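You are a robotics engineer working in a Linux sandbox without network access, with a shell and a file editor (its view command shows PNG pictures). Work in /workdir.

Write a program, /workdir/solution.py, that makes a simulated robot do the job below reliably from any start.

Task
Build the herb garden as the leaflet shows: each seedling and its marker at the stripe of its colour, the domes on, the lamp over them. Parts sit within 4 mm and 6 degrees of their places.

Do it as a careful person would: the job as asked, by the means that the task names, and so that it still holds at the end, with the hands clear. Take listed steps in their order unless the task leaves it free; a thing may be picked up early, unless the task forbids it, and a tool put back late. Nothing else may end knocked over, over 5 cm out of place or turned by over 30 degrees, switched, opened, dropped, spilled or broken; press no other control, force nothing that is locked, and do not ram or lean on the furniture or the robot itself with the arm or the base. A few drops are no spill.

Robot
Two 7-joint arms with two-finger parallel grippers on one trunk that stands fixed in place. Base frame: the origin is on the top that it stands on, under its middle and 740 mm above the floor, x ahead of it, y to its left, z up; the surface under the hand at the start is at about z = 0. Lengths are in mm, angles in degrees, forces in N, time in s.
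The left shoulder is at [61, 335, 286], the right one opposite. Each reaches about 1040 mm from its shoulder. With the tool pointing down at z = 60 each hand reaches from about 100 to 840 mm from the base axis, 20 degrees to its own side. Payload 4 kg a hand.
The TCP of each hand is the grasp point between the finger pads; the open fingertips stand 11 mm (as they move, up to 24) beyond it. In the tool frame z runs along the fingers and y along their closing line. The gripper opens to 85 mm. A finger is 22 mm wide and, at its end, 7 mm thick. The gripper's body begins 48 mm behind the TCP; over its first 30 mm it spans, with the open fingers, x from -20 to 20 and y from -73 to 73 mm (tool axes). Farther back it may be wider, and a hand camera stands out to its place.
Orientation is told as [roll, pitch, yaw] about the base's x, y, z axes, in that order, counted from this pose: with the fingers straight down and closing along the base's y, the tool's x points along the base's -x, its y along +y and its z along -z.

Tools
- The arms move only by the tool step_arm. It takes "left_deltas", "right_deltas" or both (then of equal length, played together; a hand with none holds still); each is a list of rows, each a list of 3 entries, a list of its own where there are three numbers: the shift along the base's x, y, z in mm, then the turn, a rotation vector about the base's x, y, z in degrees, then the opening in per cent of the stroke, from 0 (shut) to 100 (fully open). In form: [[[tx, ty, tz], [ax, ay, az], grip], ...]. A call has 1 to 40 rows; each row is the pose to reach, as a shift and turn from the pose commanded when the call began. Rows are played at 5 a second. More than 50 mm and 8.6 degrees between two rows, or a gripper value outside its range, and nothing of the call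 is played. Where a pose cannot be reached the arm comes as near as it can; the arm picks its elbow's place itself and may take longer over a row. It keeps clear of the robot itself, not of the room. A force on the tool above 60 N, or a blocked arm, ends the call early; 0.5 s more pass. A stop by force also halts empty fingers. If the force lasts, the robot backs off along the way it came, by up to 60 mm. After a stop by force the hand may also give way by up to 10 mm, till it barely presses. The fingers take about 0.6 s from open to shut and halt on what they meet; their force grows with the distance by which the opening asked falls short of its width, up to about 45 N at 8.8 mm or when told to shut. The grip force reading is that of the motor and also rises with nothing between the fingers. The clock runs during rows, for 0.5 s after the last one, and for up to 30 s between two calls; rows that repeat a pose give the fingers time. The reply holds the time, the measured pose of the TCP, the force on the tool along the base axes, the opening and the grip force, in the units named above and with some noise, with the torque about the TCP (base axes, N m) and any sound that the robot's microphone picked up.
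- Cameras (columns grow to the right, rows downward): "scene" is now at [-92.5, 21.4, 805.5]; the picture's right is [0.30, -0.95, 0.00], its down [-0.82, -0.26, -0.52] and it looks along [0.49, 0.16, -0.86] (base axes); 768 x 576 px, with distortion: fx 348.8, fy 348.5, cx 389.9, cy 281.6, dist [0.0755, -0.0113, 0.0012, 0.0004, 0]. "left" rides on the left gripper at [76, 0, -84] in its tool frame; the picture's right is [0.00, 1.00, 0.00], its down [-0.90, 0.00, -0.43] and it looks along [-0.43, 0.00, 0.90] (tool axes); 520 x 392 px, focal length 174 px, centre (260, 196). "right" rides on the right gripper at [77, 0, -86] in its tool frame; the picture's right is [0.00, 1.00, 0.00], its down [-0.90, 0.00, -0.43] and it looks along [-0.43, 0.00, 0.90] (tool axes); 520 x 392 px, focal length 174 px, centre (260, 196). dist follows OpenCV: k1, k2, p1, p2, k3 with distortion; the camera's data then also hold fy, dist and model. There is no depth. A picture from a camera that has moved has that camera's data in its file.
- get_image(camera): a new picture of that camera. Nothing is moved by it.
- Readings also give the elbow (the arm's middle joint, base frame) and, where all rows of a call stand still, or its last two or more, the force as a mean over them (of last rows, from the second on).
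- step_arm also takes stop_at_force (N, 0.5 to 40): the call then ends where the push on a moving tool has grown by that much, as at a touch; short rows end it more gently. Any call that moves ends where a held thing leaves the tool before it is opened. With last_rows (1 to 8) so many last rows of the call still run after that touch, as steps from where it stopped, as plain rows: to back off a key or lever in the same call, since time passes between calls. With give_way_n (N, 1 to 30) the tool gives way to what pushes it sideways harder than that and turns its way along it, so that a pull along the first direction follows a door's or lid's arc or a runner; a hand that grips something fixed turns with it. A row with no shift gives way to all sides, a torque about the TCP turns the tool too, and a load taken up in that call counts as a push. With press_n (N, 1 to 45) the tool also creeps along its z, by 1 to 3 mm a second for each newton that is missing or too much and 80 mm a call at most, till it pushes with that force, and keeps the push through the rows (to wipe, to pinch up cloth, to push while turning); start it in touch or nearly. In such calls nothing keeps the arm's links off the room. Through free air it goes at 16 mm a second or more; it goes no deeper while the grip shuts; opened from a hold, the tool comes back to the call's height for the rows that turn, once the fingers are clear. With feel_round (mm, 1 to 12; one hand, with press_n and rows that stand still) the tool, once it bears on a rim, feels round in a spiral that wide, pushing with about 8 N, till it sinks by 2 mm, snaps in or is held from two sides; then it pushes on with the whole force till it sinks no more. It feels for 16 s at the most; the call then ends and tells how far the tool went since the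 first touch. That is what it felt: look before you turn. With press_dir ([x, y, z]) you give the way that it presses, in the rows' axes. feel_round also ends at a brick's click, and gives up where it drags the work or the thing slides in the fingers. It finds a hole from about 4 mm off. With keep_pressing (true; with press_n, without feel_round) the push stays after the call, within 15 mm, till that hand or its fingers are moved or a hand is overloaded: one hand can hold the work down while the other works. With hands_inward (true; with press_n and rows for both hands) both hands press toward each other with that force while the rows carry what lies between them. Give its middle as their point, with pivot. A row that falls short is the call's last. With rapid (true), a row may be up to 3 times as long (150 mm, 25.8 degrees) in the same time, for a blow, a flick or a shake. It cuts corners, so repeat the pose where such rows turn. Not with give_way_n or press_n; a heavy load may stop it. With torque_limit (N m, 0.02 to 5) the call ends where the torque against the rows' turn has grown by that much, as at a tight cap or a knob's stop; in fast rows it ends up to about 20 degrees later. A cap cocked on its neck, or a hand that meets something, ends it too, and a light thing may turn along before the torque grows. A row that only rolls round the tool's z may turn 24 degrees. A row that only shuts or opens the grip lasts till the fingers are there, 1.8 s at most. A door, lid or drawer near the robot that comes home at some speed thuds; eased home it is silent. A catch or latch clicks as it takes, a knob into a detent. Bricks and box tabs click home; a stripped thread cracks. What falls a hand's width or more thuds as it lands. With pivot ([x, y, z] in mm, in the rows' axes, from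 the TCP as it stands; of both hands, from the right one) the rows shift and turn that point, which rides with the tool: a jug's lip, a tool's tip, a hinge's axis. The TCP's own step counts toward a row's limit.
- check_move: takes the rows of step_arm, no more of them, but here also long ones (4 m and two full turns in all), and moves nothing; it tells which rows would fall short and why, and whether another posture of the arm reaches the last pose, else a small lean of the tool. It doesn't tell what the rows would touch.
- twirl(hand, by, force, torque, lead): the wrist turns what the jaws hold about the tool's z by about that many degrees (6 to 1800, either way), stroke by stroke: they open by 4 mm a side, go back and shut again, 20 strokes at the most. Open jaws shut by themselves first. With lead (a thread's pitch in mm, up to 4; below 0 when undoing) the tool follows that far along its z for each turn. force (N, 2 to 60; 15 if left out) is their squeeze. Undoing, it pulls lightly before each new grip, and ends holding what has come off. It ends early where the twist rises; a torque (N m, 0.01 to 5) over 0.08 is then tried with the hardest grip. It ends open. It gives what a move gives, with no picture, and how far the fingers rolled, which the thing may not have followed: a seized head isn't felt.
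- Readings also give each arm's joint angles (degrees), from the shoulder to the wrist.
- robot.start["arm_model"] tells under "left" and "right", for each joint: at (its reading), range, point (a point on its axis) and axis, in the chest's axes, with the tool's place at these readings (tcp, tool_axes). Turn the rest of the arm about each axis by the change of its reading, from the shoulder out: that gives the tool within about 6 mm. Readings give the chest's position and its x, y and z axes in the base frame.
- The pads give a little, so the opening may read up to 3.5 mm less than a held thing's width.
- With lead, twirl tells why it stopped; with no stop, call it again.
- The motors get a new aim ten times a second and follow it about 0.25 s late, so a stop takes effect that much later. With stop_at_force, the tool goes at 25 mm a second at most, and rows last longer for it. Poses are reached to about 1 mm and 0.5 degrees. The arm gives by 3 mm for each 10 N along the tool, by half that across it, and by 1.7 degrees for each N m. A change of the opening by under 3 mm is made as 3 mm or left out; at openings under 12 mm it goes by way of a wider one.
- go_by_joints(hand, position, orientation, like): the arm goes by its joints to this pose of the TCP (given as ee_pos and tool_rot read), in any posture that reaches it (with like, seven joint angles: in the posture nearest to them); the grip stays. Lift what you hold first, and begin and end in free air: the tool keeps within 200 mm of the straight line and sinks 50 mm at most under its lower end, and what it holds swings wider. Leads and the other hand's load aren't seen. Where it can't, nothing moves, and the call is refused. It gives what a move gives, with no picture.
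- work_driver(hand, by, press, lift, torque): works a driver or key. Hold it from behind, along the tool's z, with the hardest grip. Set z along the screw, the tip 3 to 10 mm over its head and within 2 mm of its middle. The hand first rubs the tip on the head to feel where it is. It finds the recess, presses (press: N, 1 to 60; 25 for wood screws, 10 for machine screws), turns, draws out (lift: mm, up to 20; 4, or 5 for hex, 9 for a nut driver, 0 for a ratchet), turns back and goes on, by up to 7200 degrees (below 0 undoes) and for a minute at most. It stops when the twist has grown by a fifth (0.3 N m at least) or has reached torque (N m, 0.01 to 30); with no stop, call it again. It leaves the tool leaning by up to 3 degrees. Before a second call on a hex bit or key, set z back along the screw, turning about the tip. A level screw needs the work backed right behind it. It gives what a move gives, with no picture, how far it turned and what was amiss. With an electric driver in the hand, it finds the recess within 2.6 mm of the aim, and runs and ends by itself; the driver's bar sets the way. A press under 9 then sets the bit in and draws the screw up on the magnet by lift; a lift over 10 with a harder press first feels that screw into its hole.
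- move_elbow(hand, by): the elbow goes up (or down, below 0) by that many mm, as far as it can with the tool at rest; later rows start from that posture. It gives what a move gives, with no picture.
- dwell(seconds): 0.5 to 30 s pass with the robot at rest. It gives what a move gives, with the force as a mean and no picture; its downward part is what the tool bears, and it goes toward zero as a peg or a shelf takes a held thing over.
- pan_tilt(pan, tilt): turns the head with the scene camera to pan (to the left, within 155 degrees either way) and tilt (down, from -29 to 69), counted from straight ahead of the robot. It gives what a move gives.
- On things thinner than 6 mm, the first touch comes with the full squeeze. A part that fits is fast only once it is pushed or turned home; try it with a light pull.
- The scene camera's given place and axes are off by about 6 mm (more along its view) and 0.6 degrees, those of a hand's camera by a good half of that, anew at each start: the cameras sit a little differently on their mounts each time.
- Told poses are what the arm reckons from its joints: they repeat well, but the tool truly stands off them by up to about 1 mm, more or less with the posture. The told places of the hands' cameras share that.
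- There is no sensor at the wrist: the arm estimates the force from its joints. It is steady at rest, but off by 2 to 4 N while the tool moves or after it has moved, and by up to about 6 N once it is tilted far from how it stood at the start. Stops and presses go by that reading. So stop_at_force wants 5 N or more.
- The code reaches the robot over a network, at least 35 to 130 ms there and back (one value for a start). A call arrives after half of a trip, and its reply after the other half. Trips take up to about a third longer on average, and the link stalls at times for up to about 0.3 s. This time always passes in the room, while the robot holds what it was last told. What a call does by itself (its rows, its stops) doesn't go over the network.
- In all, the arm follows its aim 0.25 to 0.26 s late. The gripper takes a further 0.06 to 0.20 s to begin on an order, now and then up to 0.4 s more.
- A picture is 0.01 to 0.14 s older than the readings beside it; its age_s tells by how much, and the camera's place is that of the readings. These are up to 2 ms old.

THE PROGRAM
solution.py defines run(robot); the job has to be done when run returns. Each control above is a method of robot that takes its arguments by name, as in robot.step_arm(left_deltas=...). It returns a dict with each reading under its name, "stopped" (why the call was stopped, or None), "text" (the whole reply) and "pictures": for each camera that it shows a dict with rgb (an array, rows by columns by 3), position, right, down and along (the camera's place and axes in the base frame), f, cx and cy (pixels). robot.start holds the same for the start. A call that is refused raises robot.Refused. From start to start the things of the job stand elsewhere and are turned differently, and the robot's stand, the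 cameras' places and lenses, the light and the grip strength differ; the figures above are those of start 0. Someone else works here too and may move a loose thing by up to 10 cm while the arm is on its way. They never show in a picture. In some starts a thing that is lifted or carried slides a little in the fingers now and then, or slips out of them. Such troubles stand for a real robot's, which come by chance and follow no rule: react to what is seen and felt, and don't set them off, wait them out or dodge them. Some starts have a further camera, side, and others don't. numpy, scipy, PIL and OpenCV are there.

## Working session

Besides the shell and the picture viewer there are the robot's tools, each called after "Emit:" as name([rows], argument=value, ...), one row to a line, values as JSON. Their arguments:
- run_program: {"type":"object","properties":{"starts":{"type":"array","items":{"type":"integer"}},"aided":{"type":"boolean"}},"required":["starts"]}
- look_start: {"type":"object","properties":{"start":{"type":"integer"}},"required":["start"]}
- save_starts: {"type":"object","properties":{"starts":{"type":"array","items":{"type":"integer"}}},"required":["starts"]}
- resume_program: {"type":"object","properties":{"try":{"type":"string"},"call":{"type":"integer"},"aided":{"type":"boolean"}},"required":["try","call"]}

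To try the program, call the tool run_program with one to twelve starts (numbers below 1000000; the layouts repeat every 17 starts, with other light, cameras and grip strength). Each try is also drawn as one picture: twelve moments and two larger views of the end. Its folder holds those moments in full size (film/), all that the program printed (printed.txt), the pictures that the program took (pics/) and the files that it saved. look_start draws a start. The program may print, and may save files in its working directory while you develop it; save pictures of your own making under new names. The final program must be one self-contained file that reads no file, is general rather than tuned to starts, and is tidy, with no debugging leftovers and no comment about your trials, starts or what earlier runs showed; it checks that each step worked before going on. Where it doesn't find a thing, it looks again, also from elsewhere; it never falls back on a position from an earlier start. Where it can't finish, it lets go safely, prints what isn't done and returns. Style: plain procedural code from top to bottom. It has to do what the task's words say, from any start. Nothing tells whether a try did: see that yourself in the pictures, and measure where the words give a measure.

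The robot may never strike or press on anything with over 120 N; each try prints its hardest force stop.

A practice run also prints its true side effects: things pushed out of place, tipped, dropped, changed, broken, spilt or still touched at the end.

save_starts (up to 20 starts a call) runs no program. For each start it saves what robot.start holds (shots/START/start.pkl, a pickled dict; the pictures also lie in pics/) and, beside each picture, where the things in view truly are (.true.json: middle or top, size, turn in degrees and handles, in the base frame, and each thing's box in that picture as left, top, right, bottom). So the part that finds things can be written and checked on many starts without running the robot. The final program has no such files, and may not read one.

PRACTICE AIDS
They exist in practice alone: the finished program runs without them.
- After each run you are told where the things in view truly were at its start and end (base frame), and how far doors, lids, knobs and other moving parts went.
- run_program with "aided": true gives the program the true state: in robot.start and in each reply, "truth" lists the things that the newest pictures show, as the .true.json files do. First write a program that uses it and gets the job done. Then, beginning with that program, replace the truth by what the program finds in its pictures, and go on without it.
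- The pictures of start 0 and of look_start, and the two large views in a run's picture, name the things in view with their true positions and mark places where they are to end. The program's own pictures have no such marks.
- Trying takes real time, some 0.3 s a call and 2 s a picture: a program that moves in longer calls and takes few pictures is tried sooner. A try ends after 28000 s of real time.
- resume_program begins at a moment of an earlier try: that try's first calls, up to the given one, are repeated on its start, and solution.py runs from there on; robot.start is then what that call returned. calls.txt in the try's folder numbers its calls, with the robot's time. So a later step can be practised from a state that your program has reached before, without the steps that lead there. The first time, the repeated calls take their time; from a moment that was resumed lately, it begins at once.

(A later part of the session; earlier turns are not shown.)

```bash
cd /workdir && cat src/f_job.py
```

```text
# ---------------------------------------------------------------- keeping track of the parts

# How far a pose may be off: on the table, in a stack, in its seat and in the fingers.
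NEARBY, ASTRAY = (3., 3., 0.7, 0.15, 0.15, 1.5), (6., 6., 0.7, 0.15, 0.15, 4.)
SNUG, LEANING = (0.8, 0.8, 0.4, 0.1, 0.1, 0.4), (0.8, 0.8, 0.4, 0.7, 0.7, 1.)
IN_PLACE, ASKEW = (2., 2., 2., 2., 2., 2.), (5., 5., 6., 7., 7., 4.)
FIRM, SHIFTED, TURNED = (1., 0.6, 1., 0.4, 1., 0.4), (5., 0.6, 5., 0.4, 1.5, 0.4), (6., 0.6, 6., 0.4, 10., 0.4)
# The tilts at which a part that has fallen can come to rest.
TIPPED = {"float": (90., 98.8), "pot": (76.2, 180.), "seedling": (82.4, 90.), "marker": (96.,), "dome": (90., 180.),
          "post": (90.,)}


def kind_of(name):
    return name.rstrip(" 123").split()[-1]


def stances(name):
    """The poses in which a part can rest at the origin, the upright one first."""
    tipped = [pose(pitch=angle) @ pose(yaw=90. * (kind_of(name) == "marker")) for angle in TIPPED.get(kind_of(name), ())]
    return [np.eye(4)] + [raised(T, -apply(T, corners_of(parts[name]["model"]))[:, 2].min()) for T in tipped]


def stance_at(name, T):
    return min(stances(name), key=lambda stance: abs(tilt(stance) - tilt(T)))


def recognise(view, name, spread):
    """Fit a part from where it is thought to be; the merit says how well edges and colour agree."""
    model, others = parts[name]["model"], all_but(name)
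    found = fit(view, model, parts[name]["pose"], spread, others)
    by_edges = kind_of(name) in ("dome", "float") and parts[name]["on"]
    share = 1. if by_edges else colour_share(view, model, found["pose"], others)
    found["merit"] = min(found["support"], share + 0.1) * (found["count"] > 15)
    return found


def move_stack(name, T):
    """Give a part a new pose, and with it the stack that it belongs to."""
    base = root(name)
    relocate(base, T @ inverse(parts[name]["pose"]) @ parts[base]["pose"])


def settle(name):
    """Lay the estimate of a loose part flat again, in the stance in which it rests."""
    stance = stance_at(name, parts[name]["pose"])
    flat = parts[name]["pose"] @ inverse(stance)
    relocate(name, pose(*flat[:2, 3], 0., bearing(flat[:, 0])) @ stance)


def anchor(name):
    """The part by which the stack of a part is best recognised."""
    return "deck" if root(name) == root("deck") else root(name)


def strangers(name):
    return [other for other in parts if root(other) != root(name)]


def seek(view, name):
    """Fits of a part wherever a search of the view suggests it; a lost part may lie anywhere and anyhow."""
    before, lost, fits = parts[name]["pose"], parts[name].get("lost"), []
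    ignore, around = silhouettes(view, strangers(name)), None if lost else (before[:3, 3], 250.)
    for stance in stances(name) if lost else [before]:
        turns = 1 if name.rstrip(" 123") in ROUND and abs(stance[2, 2]) > 0.99 else 20
        for _, T in search(view, parts[name]["model"], [stance], turns, ignore, 3, around):
            move_stack(name, T)
            move_stack(name, recognise(view, name, ASTRAY)["pose"])
            fits.append(recognise(view, name, NEARBY))
    move_stack(name, before)
    return fits


def spot(view, name):
    """Update a resting part and its stack from a view, also where it has been moved; whether the view shows it."""
    settle(root(name))
    base = anchor(name)
    best = recognise(view, base, NEARBY)
    if best["merit"] < 0.6 or parts[base].get("lost"):
        elsewhere = [found for found in seek(view, base) if found["merit"] > max(best["merit"] + 0.05, 0.55)]
        best = max(elsewhere, key=lambda found: found["merit"], default=best)
    if best["merit"] < 0.5:
        return False
    move_stack(base, best["pose"])
    parts[base]["lost"] = False
    if name != base:
        found = recognise(view, name, SNUG if name == "tank" else LEANING)
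        if found["merit"] > 0.5:
            relocate(name, found["pose"])
    return True


def review(view, around):
    """Update the loose parts near a point that the view shows well."""
    for name, part in parts.items():
        near = norm(part["pose"][:2, 3] - around[:2]) < 280
        if near and name == anchor(name) and name not in ["robot"] + carried():
            if share_in_sight(view, part["model"], part["pose"], strangers(name)) > 0.7:
                spot(view, name)


def find(name):
    """Look for a part, first where it was and then all over the table."""
    settle(root(name))
    views, last = [], parts[name]["pose"][:3, 3] + [0., 0., 25.]
    for point in [last, last] + hiding_places(last):
        view = look_at(point, 300., earlier=views[-1:])
        if view:
            views.append(view)
            if spot(view, name):
                return
    raise RuntimeError(f"the {name} is nowhere to be seen")


def measure_load(view):
    """Update the pose of the part in the fingers, where it may have slid; whether the view shows it."""
    hand, name = view["hand"], load(view["hand"])
    part, grip = parts[name], view["tool"] @ pose(z=fingertip(width_of(hand)) - 8)
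    narrowing = (width_of(hand) + 0.7) / part["width"] if kind_of(name) in SQUEEZE else 1.
    squeeze = inverse(part["hold"]) @ np.diag([1., narrowing, 1., 1.]) @ part["hold"]
    start, best = view["tool"] @ part["hold"] @ squeeze, None
    for spread in (FIRM, SHIFTED, TURNED):
        found = fit(view, part["model"], start, spread, all_but(name), grip)
        found["hold"] = inverse(view["tool"]) @ found["pose"] @ inverse(squeeze)
        if best is None or (best["support"] < 0.75 and found["support"] > best["support"] + 0.15):
            part["hold"], best = part["hold"] if best is None else found["hold"], found
    relocate(name, state["tool"][hand] @ best["hold"])
    return best["support"] > 0.35


# ---------------------------------------------------------------- choosing a grasp

# Where the fingertips meet a standing part, its width there and the sides on which the camera may stand.
ALL_ROUND = range(0, 360, 15)
GRIPS = {
    "float": [((0, 0, 60), 7., ALL_ROUND)],
    "deck": [((x, -34, 8), 6., (90, 270)) for x in (40, -40)],
    "pot": [((0, 0, 42.5), 47., ALL_ROUND)],
    "seedling": [((0, 0, 49), 38., ALL_ROUND)],
    "marker": [((0, 0, 29), 4., (0, 180))],
    "dome": [((0, 0, 22), 56.6, ALL_ROUND)],
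    "post": [((0, 0, 142), 14., (0, 90, 180, 270))],
    "lamp": [((0, LAMP_ARM, 4), 24.8, (90,))] + [((x, 0, 4), 32., (0, 180)) for x in (32, -32)]
    + [((0, LAMP_ARM, 4), 24.8, (270,))],
}
# Where along its axis a part that has tipped over is taken, and its width there.
TIPPED_GRIPS = {"float": (50., 7.), "pot": (39.5, 56.), "seedling": (46., 38.), "marker": (38., 32.4),
                "dome": (22., 56.6), "post": (130., 14.)}
# In how many directions a part fits its place, and how far it goes into it.
WAYS = {"float": 24, "deck": 1, "pot": 24, "seedling": 24, "marker": 2, "dome": 24, "post": 4, "lamp": 1}
DEPTH = {"float": 17., "deck": 30., "pot": 38., "seedling": 48., "marker": 22., "dome": 44., "post": 37., "lamp": 20.}
RACK_SEATS = {"marker": [pose(x, 0., 8.) for x in RACK_SLOTS], "post": [pose(RACK_POST, 0., 6.)]}
LEANS = (0., 15., -15., 30., -30., 37., -37., 45., -45.)
BEST_LEAN = {"marker": 20., "deck": -8.}    # let the camera see under the flange and past the deck
SQUEEZE = {"dome": 3.5, "pot": 7.}          # thin cups would turn oval in the full grip
PICK_GAP, RELEASE_GAP = 16., 10.
DETOUR = 12.                                # the cost of setting a part down on its way


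def grips(name, stance):
    """The grips for a part in this stance, in the frame of the table under it."""
    if tilt(stance) < 10:
        return GRIPS[kind_of(name)]
    along, width = TIPPED_GRIPS[kind_of(name)]
    x, y, z = apply(stance, [0., 0., along])
    return [((x, y, max(z - 10, 1.)), width, ALL_ROUND if tilt(stance) > 170 else (0, 180))]


def grasp_pose(grip, width, heading, lean):
    """The tool's pose for a grip; a leaning pad meets the part near its lower corner."""
    shift = 6 * np.clip(lean / 25, -1, 1)
    rise = (11 - abs(shift)) * abs(np.sin(np.radians(lean)))
    return pose(grip[0], grip[1], grip[2] + rise, heading, lean) @ CAMERA_AHEAD @ pose(-shift, 0., -fingertip(width))


def awkwardness(hand, T, width):
    """A cost for coming straight down to a pose; over 100 where it cannot be done."""
    azimuth, radius = to_polar(hand, T)[:2]
    cost = max(strain(hand, T), strain(hand, raised(T, 90.)))
    cost += 0.02 * max(0., radius - 480) + 0.1 * max(0., abs(azimuth) - 55)
    if cost < 100:
        spare = margins(hand, [raised(T, height) for height in (0., 7., 35., 90., 150.)], width).min(1)
        cost += 100 * (spare.min() < 0.3) + 5 * max(0., 7. - spare[1:].min())
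    return cost


def seatings(hand, name, seat, in_hand, width):
    """The cost, the part's turn and the tool's heading for each way to set a part down."""
    options = []
    for turn in np.linspace(0., 360., WAYS[kind_of(name)], endpoint=False):
        T = seat @ pose(yaw=turn) @ inverse(in_hand)
        options.append((awkwardness(hand, T, width + RELEASE_GAP), turn, to_polar(hand, T)[3]))
    return options


def choose_grasp(name, start, seat, least=100.):
    """The cost, hand, grasp and width that serve best at a part's start, on its way and at its seat, or None."""
    best, stance = None, stance_at(name, start)
    for lean, hand, (rank, (grip, width, headings)) in itertools.product(LEANS, HANDS, enumerate(grips(name, stance))):
        ends, now, options = None, to_polar(hand, state["tool"][hand])[3], []
        off = abs(lean - BEST_LEAN.get(kind_of(name), 0.))
        for heading in headings:
            grasp = inverse(stance) @ grasp_pose(grip, width, heading, lean)
            facing = to_polar(hand, start @ grasp)[3]
            cost = 0.15 * off + 0.004 * off ** 2 + rank + rests(hand) + 0.01 * abs(facing - now)
            cost += 3 * sum(norm(difference(tried, start @ grasp)) < 25 for tried in state["tried"])
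            cost += awkwardness(hand, start @ grasp, width + PICK_GAP) if cost < least else 0.
            if cost < least:
                if ends is None or headings is not ALL_ROUND:
                    ends, first = seatings(hand, name, seat, inverse(grasp), width), grasp
                end, turn = min((end + 0.015 * abs(there - facing), turn) for end, turn, there in ends)
                options.append((cost + end, grasp, seat @ pose(yaw=turn) @ first))
        for cost, grasp, end in sorted(options, key=lambda option: option[0])[:3]:
            lifted, cargo = raised(start @ grasp, 70.), apply(inverse(grasp), cargo_points(name))
            if cost < least and route(hand, state["rest"][hand], lifted, width + PICK_GAP):
                if route(hand, lifted, raised(end, 70.), width, cargo):
                    least, best = cost, (cost, hand, grasp, width)
    return best


def stopovers(name, near, stance):
    """Hosts and seats at which a part can be set down for a while; places on the table belong to the robot."""
    others = all_but(name)
    if kind_of(name) in RACK_SEATS:
        return [("rack", seat) for seat in RACK_SEATS[kind_of(name)]
                if all(norm((parts["rack"]["pose"] @ seat - parts[other]["pose"])[:3, 3]) > 5 for other in others)]
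    footprint = apply(stance, cargo_points(name)) * [1, 1, 0] + [0., 0., 25.]
    spots = sorted(itertools.product(np.arange(140., 560., 60.), np.arange(-660., 700., 60.)),
                   key=lambda spot: norm(spot - near[:2]))
    yaws = [0.] if WAYS[kind_of(name)] > 4 and tilt(stance) < 10 else np.arange(0., 360., 45.)
    places = (pose(x, y, 0., yaw) for x, y in spots for yaw in yaws)
    free = (("robot", place @ stance) for place in places if room(apply(place, footprint), others).min() > 24)
    return itertools.islice(free, 60)


def plan_move(name, host, seat):
    """The hand, grasp, width, host and seat of a part's next move: to its place, or to a stopover.

    A part that stands on its head is first laid on its side.
    """
    start, goal = parts[name]["pose"], parts[host]["pose"] @ seat
    best, target, inverted = choose_grasp(name, start, goal), (host, seat), tilt(start) > 170
    least = best[0] - DETOUR if best else 200.
    for stop, place in stopovers(name, (2 * start[:3, 3] + goal[:3, 3]) / 3, stances(name)[int(inverted)]):
        if least < 12 + 15 * (tilt(start) > 45):
            break
        there = parts[stop]["pose"] @ place
        second = [0.] if inverted else choose_grasp(name, there, goal, min(least - 3, 100.))
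        first = second and choose_grasp(name, start, there, min(least - second[0], 100.))
        if first:
            least, best, target = first[0] + second[0], first, (stop, place)
    if best is None:
        raise RuntimeError("no hand can take it to its place")
    return best[1:] + target


# ---------------------------------------------------------------- picking up and setting in

def skyline(point):
    """The height that clears the garden near a point, and all loose parts anywhere."""
    near = norm(point[:2] - parts["tank"]["pose"][:2, 3]) < 300
    return max([85.] + [top(name) for name in parts if near and root(name) == "tank" and name != "post"])


def withdraw(hand, height):
    """Go straight up, gently at first."""
    here = state["aim"][hand]
    follow(hand, line(here, raised(here, 12.), 5.) + line(raised(here, 12.), raised(here, height), 18.))


def look_again(hand, name):
    """Update a part from the camera of the hand that is about to take it."""
    view = snapshot(hand)
    if not spot(view, name):
        parts[anchor(name)]["lost"] = True
        raise RuntimeError("it is no longer where it was")
    return view


def pick_up(name, hand, grasp, width):
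    """Look at a part from above, take it with this grasp and lift it."""
    planned = parts[name]["pose"] @ grasp
    state["tried"].append(planned)
    state["grip"][hand] = min(100., 100 * (width + PICK_GAP) / STROKE)
    travel(hand, raised(planned, max(45., skyline(planned[:3, 3]) + 40 - planned[2, 3])))
    review(look_again(hand, name), planned[:3, 3])
    goal = parts[name]["pose"] @ grasp
    if norm(difference(planned, goal)) > 12 or margins(hand, [goal], width + PICK_GAP).min() < -1:
        raise RuntimeError("it, or something beside it, is not where it was first seen")
    slide(hand, raised(goal, state["tool"][hand][2, 3] - goal[2, 3]))
    if creep(hand, raised(goal, 4.)):
        raise RuntimeError("the fingers met something on the way down")
    look_again(hand, name)
    if norm(difference(goal, parts[name]["pose"] @ grasp)[:3]) > 6:
        raise RuntimeError("it is not between the fingers")
    slide(hand, parts[name]["pose"] @ grasp, 3.)
    set_grip(hand, width - SQUEEZE.get(kind_of(name), STROKE))
    if not holds(hand):
        follow(hand, [state["aim"][hand]] * 2)
    if not holds(hand) or not -6 < width_of(hand) - width < 2.5:
        set_grip(hand, width + PICK_GAP)
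        raise RuntimeError("the fingers did not get hold of it")
    off = difference(np.eye(4), inverse(state["tool"][hand]) @ parts[name]["pose"] @ grasp)
    hold = twist(off * [1, 0, 1, 0, 1, 0]) @ inverse(grasp)
    parts[name].update(on=hand, pose=state["tool"][hand] @ hold, hold=hold, width=width)
    withdraw(hand, 60.)


def take_aim(hand, host):
    """Measure in one picture the load and the part that is to take it; whether that part is seen."""
    view = snapshot(hand)
    if not measure_load(view) and host != "robot":
        raise RuntimeError("it does not sit in the fingers as it should")
    return host == "robot" or spot(view, host)


def over_seat(hand, host, seat, height):
    """The tool's pose at which its load is this high above a seat."""
    return raised(parts[host]["pose"] @ seat, height) @ inverse(held(hand))


def carry_over(hand, host, seat, depth):
    """Bring the load over a seat until a picture from there agrees; returns the seat turned as is handiest."""
    name, farther = load(hand), 0.
    for _ in range(5):
        heading = to_polar(hand, state["tool"][hand])[3]
        options = seatings(hand, name, parts[host]["pose"] @ seat, held(hand), parts[name]["width"])
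        cost, turn, _ = min(options, key=lambda option: option[0] + 0.015 * abs(option[2] - heading))
        if cost >= 100:
            raise RuntimeError("its place cannot be reached with this hold")
        turned = seat @ pose(yaw=turn)
        hover = max(depth + 25, skyline((parts[host]["pose"] @ seat)[:3, 3]) + 18 - (parts[host]["pose"] @ seat)[2, 3])
        planned = over_seat(hand, host, turned, hover + farther)
        travel(hand, planned)
        if not take_aim(hand, host):
            farther += 60.
        elif norm(difference(planned, over_seat(hand, host, turned, hover + farther))) < 12:
            slide(hand, over_seat(hand, host, turned, hover - 10))
            return turned
        if farther > 120:
            break
    parts[anchor(host)]["lost"] = True
    raise RuntimeError(f"the {host} is not where it was")


def corner_first(hand, host, seat):
    """Dip one corner of the deck into the tank, draw it against the walls and level the deck.

    Returns the seat as it then lies, or None if the deck met something.
    """
    corner = pose(-135., -57.5)
    for shift, z, pitch, roll in ((0., 18., 0., 0.), (2.5, 14., 0., 0.), (2.5, 4., -1.9, 4.5), (-1.3, 4., -1.9, 4.5),
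                                  (-1.3, 4., -1.9, 0.), (-1.1, 4., 0., 0.)):
        tipped = seat @ corner @ pose(shift, shift, z, 0., pitch, roll) @ inverse(corner)
        here, goal = state["aim"][hand], over_seat(hand, host, tipped, 0.)
        if follow(hand, spaced(lambda u: displaced(here, u * difference(here, goal)), 2.5, 1.), stop_at_force=8.):
            return None
    return seat @ pose(-0.8, -0.8)


def press_down(hand, host, seat):
    """Lower the load to a touch; whether there was one. A dome slides in the fingers before its touch is felt."""
    if kind_of(load(hand)) == "dome":
        creep(hand, over_seat(hand, host, seat, -3.), 2.5, 7.)
        return True
    return bool(creep(hand, over_seat(hand, host, seat, -8.), 2.5, 7.))


def lower_home(hand, host, seat, depth):
    """Lower the load into its seat. Where it stops too high, lift it, measure anew and try a little aside."""
    name = load(hand)
    for attempt in range(12):
        take_aim(hand, host)
        reach, angle = 0.6 * np.sqrt(max(attempt - 1, 0)), 2.4 * attempt
        tried = seat @ pose(reach * np.cos(angle), reach * np.sin(angle))
        slide(hand, over_seat(hand, host, tried, depth + 3), 3.)
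        if name == "deck" and host == "tank":
            tried = corner_first(hand, host, tried)
        touched = tried is not None and press_down(hand, host, tried)
        height = parts[name]["pose"][2, 3] - (parts[host]["pose"] @ seat)[2, 3]
        if touched and (height < 4 or host == "robot"):
            return
        if 1.5 < abs(height - depth) < 8 and kind_of(name) in RACK_SEATS and host != "rack":
            # The touch tells how far along the camera's line of sight the tip really is.
            sight = parts[name]["pose"][:3, 3] - (state["tool"][hand] @ inverse(state["tool_in_camera"][hand]))[:3, 3]
            relocate(name, displaced(parts[name]["pose"], sight * (depth - height) / sight[2]))
            parts[name]["hold"], height = held(hand), depth
        slide(hand, raised(state["aim"][hand], max(depth - height, 0.) + 7), 4.)
    raise RuntimeError("it does not go into its place")


def set_in(hand, host, seat):
    """Carry the load over its seat, lower it home, let go and rise."""
    name = load(hand)
    depth = DEPTH[kind_of(name)] if host != "robot" else 0.
    turned = carry_over(hand, host, seat, depth)
    if creep(hand, over_seat(hand, host, turned, depth + 7)):
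        raise RuntimeError("it met something above its place")
    lower_home(hand, host, turned, depth)
    parts[name].update(on=host if host != "robot" else None, pose=parts[host]["pose"] @ seat)
    set_grip(hand, parts[name]["width"] + RELEASE_GAP)
    withdraw(hand, 55.)


def sits(view, name, host, seat):
    """Whether a part is in its seat, by this view or by further ones; if not, it is noted as askew or lost."""
    views, askew, expected = [view], None, parts[host]["pose"] @ seat
    while view:
        spot(view, host)
        expected = parts[host]["pose"] @ seat
        relocate(name, expected)
        for spread in (IN_PLACE, ASKEW):
            found = recognise(view, name, spread)
            off = difference(expected, found["pose"])
            if found["merit"] > 0.55 and norm(off[:2]) < 3.5 and abs(off[2]) < 4 and norm(off[3:]) < 5:
                return True
            if found["merit"] > (askew["merit"] if askew else 0.55):
                askew = found
        view = len(views) < 3 and look_at(apply(expected, parts[name]["model"][0]["middle"]), 240., earlier=views)
        views.append(view)
    if askew:
        relocate(name, askew["pose"])
    else:
        mark_lost(name)
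    return False


def put_down(hand):
    """Set the load down at a stopover; failing that, lower it where it is until it rests, and let go."""
    name = load(hand)
    for host, seat in stopovers(name, state["tool"][hand][:3, 3], stance_at(name, parts[name]["pose"])):
        if min(seatings(hand, name, parts[host]["pose"] @ seat, held(hand), parts[name]["width"]))[0] < 100:
            if succeeds(name, set_in, hand, host, seat):
                return
            break
    if load(hand):
        lowest = apply(parts[name]["pose"], cargo_points(name))[:, 2].min()
        creep(hand, raised(state["aim"][hand], -lowest - 3), force=6.)
        mark_lost(name)
        set_grip(hand, width_of(hand) + RELEASE_GAP)
        withdraw(hand, 70.)


def free_hand(hand):
    """After a trouble: rise clear and get rid of the load."""
    if not rests(hand) and state["tool"][hand][2, 3] < 260:
        withdraw(hand, 60.)
    if load(hand):
        put_down(hand)


def succeeds(name, action, *arguments):
    """Carry out an action on a part, and say so if it fails."""
    try:
        action(*arguments)
        return True
    except (RuntimeError, state["robot"].Refused) as trouble:
        print(f"{name}: {trouble}")
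        return False


# ---------------------------------------------------------------- the job

FLOAT_Z, DECK_Z, POT_Z, SEEDLING_Z, MARKER_Z, DOME_Z, POST_Z, LAMP_Z = 8., 52., -32., -28., -16., 9., 20., 170.


def leaflet(herbs):
    """The leaflet's steps: each part, the part that takes it and its pose there."""
    stations = list(enumerate(zip(STATIONS, herbs), 1))
    return ([("float", "tank", pose(*RING, FLOAT_Z)), ("deck", "tank", pose(z=DECK_Z))]
            + [(f"pot {i}", "deck", pose(x, HOLE_Y, POT_Z)) for i, (x, _) in stations]
            + [(herb + " seedling", "deck", pose(x, HOLE_Y, SEEDLING_Z)) for _, (x, herb) in stations]
            + [(herb + " marker", "deck", pose(x, SLOT_Y, MARKER_Z)) for _, (x, herb) in stations]
            + [(f"dome {i}", "deck", pose(x, HOLE_Y, DOME_Z)) for i, (x, _) in stations]
            + [("post", "tank", pose(0., SOCKET_Y, POST_Z)), ("lamp", "post", pose(0., -LAMP_ARM, LAMP_Z))])


def fetch(name, host, seat):
    """Take a part to its seat, by way of stopovers if need be, and make sure that it sits."""
    for lost in [other for other in parts if parts[other].get("lost")]:
        find(lost)
    for _ in range(4):
        hand, grasp, width, stop, place = plan_move(name, host, seat)
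        pick_up(name, hand, grasp, width)
        set_in(hand, stop, place)
        if stop == host:
            if not sits(snapshot(hand), name, host, seat):
                raise RuntimeError("it does not sit right")
            return
    raise RuntimeError("it gets no nearer to its place")


def install(name, host, seat):
    """Do one step of the leaflet, starting it anew after a trouble; whether it is done."""
    state["tried"] = []
    for _ in range(6):
        if succeeds(name, fetch, name, host, seat):
            return True
        for hand in HANDS:
            succeeds(name, free_hand, hand)
    return False


def inspect(steps):
    """Look at the finished garden; the steps whose part is in sight but no longer in its seat."""
    view = look_at(apply(parts["deck"]["pose"], [0., 0., 40.]), 330.)
    shown = [step for step in steps
             if view and share_in_sight(view, parts[step[0]]["model"], parts[step[0]]["pose"], all_but(step[0])) > 0.5]
    return [step for step in shown if not sits(view, *step)]


def build():
    steps = leaflet(survey())
    for number, step in enumerate(steps):
        if not install(*step):
            raise RuntimeError("not done: " + ", ".join(name for name, _, _ in steps[number:]))
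    amiss = [step[0] for step in inspect(steps) if not install(*step)]
    if amiss:
        raise RuntimeError("not in place: " + ", ".join(amiss))


def begin(robot):
    state.update(robot=robot, tool={}, aim={}, rest={}, grip={hand: 100. for hand in HANDS}, calibrated=False,
                 mount={hand: np.eye(4) for hand in HANDS}, offsets={hand: [] for hand in HANDS}, tool_in_camera={},
                 free=np.zeros(len(GRID), bool), bare=np.zeros(len(GRID), bool))
    parts.clear()
    parts["robot"] = dict(model=MODELS["robot"], pose=np.eye(4), on=None)
    take_readings(robot.start)


def run(robot):
    begin(robot)
    if succeeds("The herb garden is not finished", build):
        print("The herb garden is built.")
    if "table" in state:
        for hand in HANDS:
            succeeds(f"The {hand} hand is not at rest", retire, hand)
```

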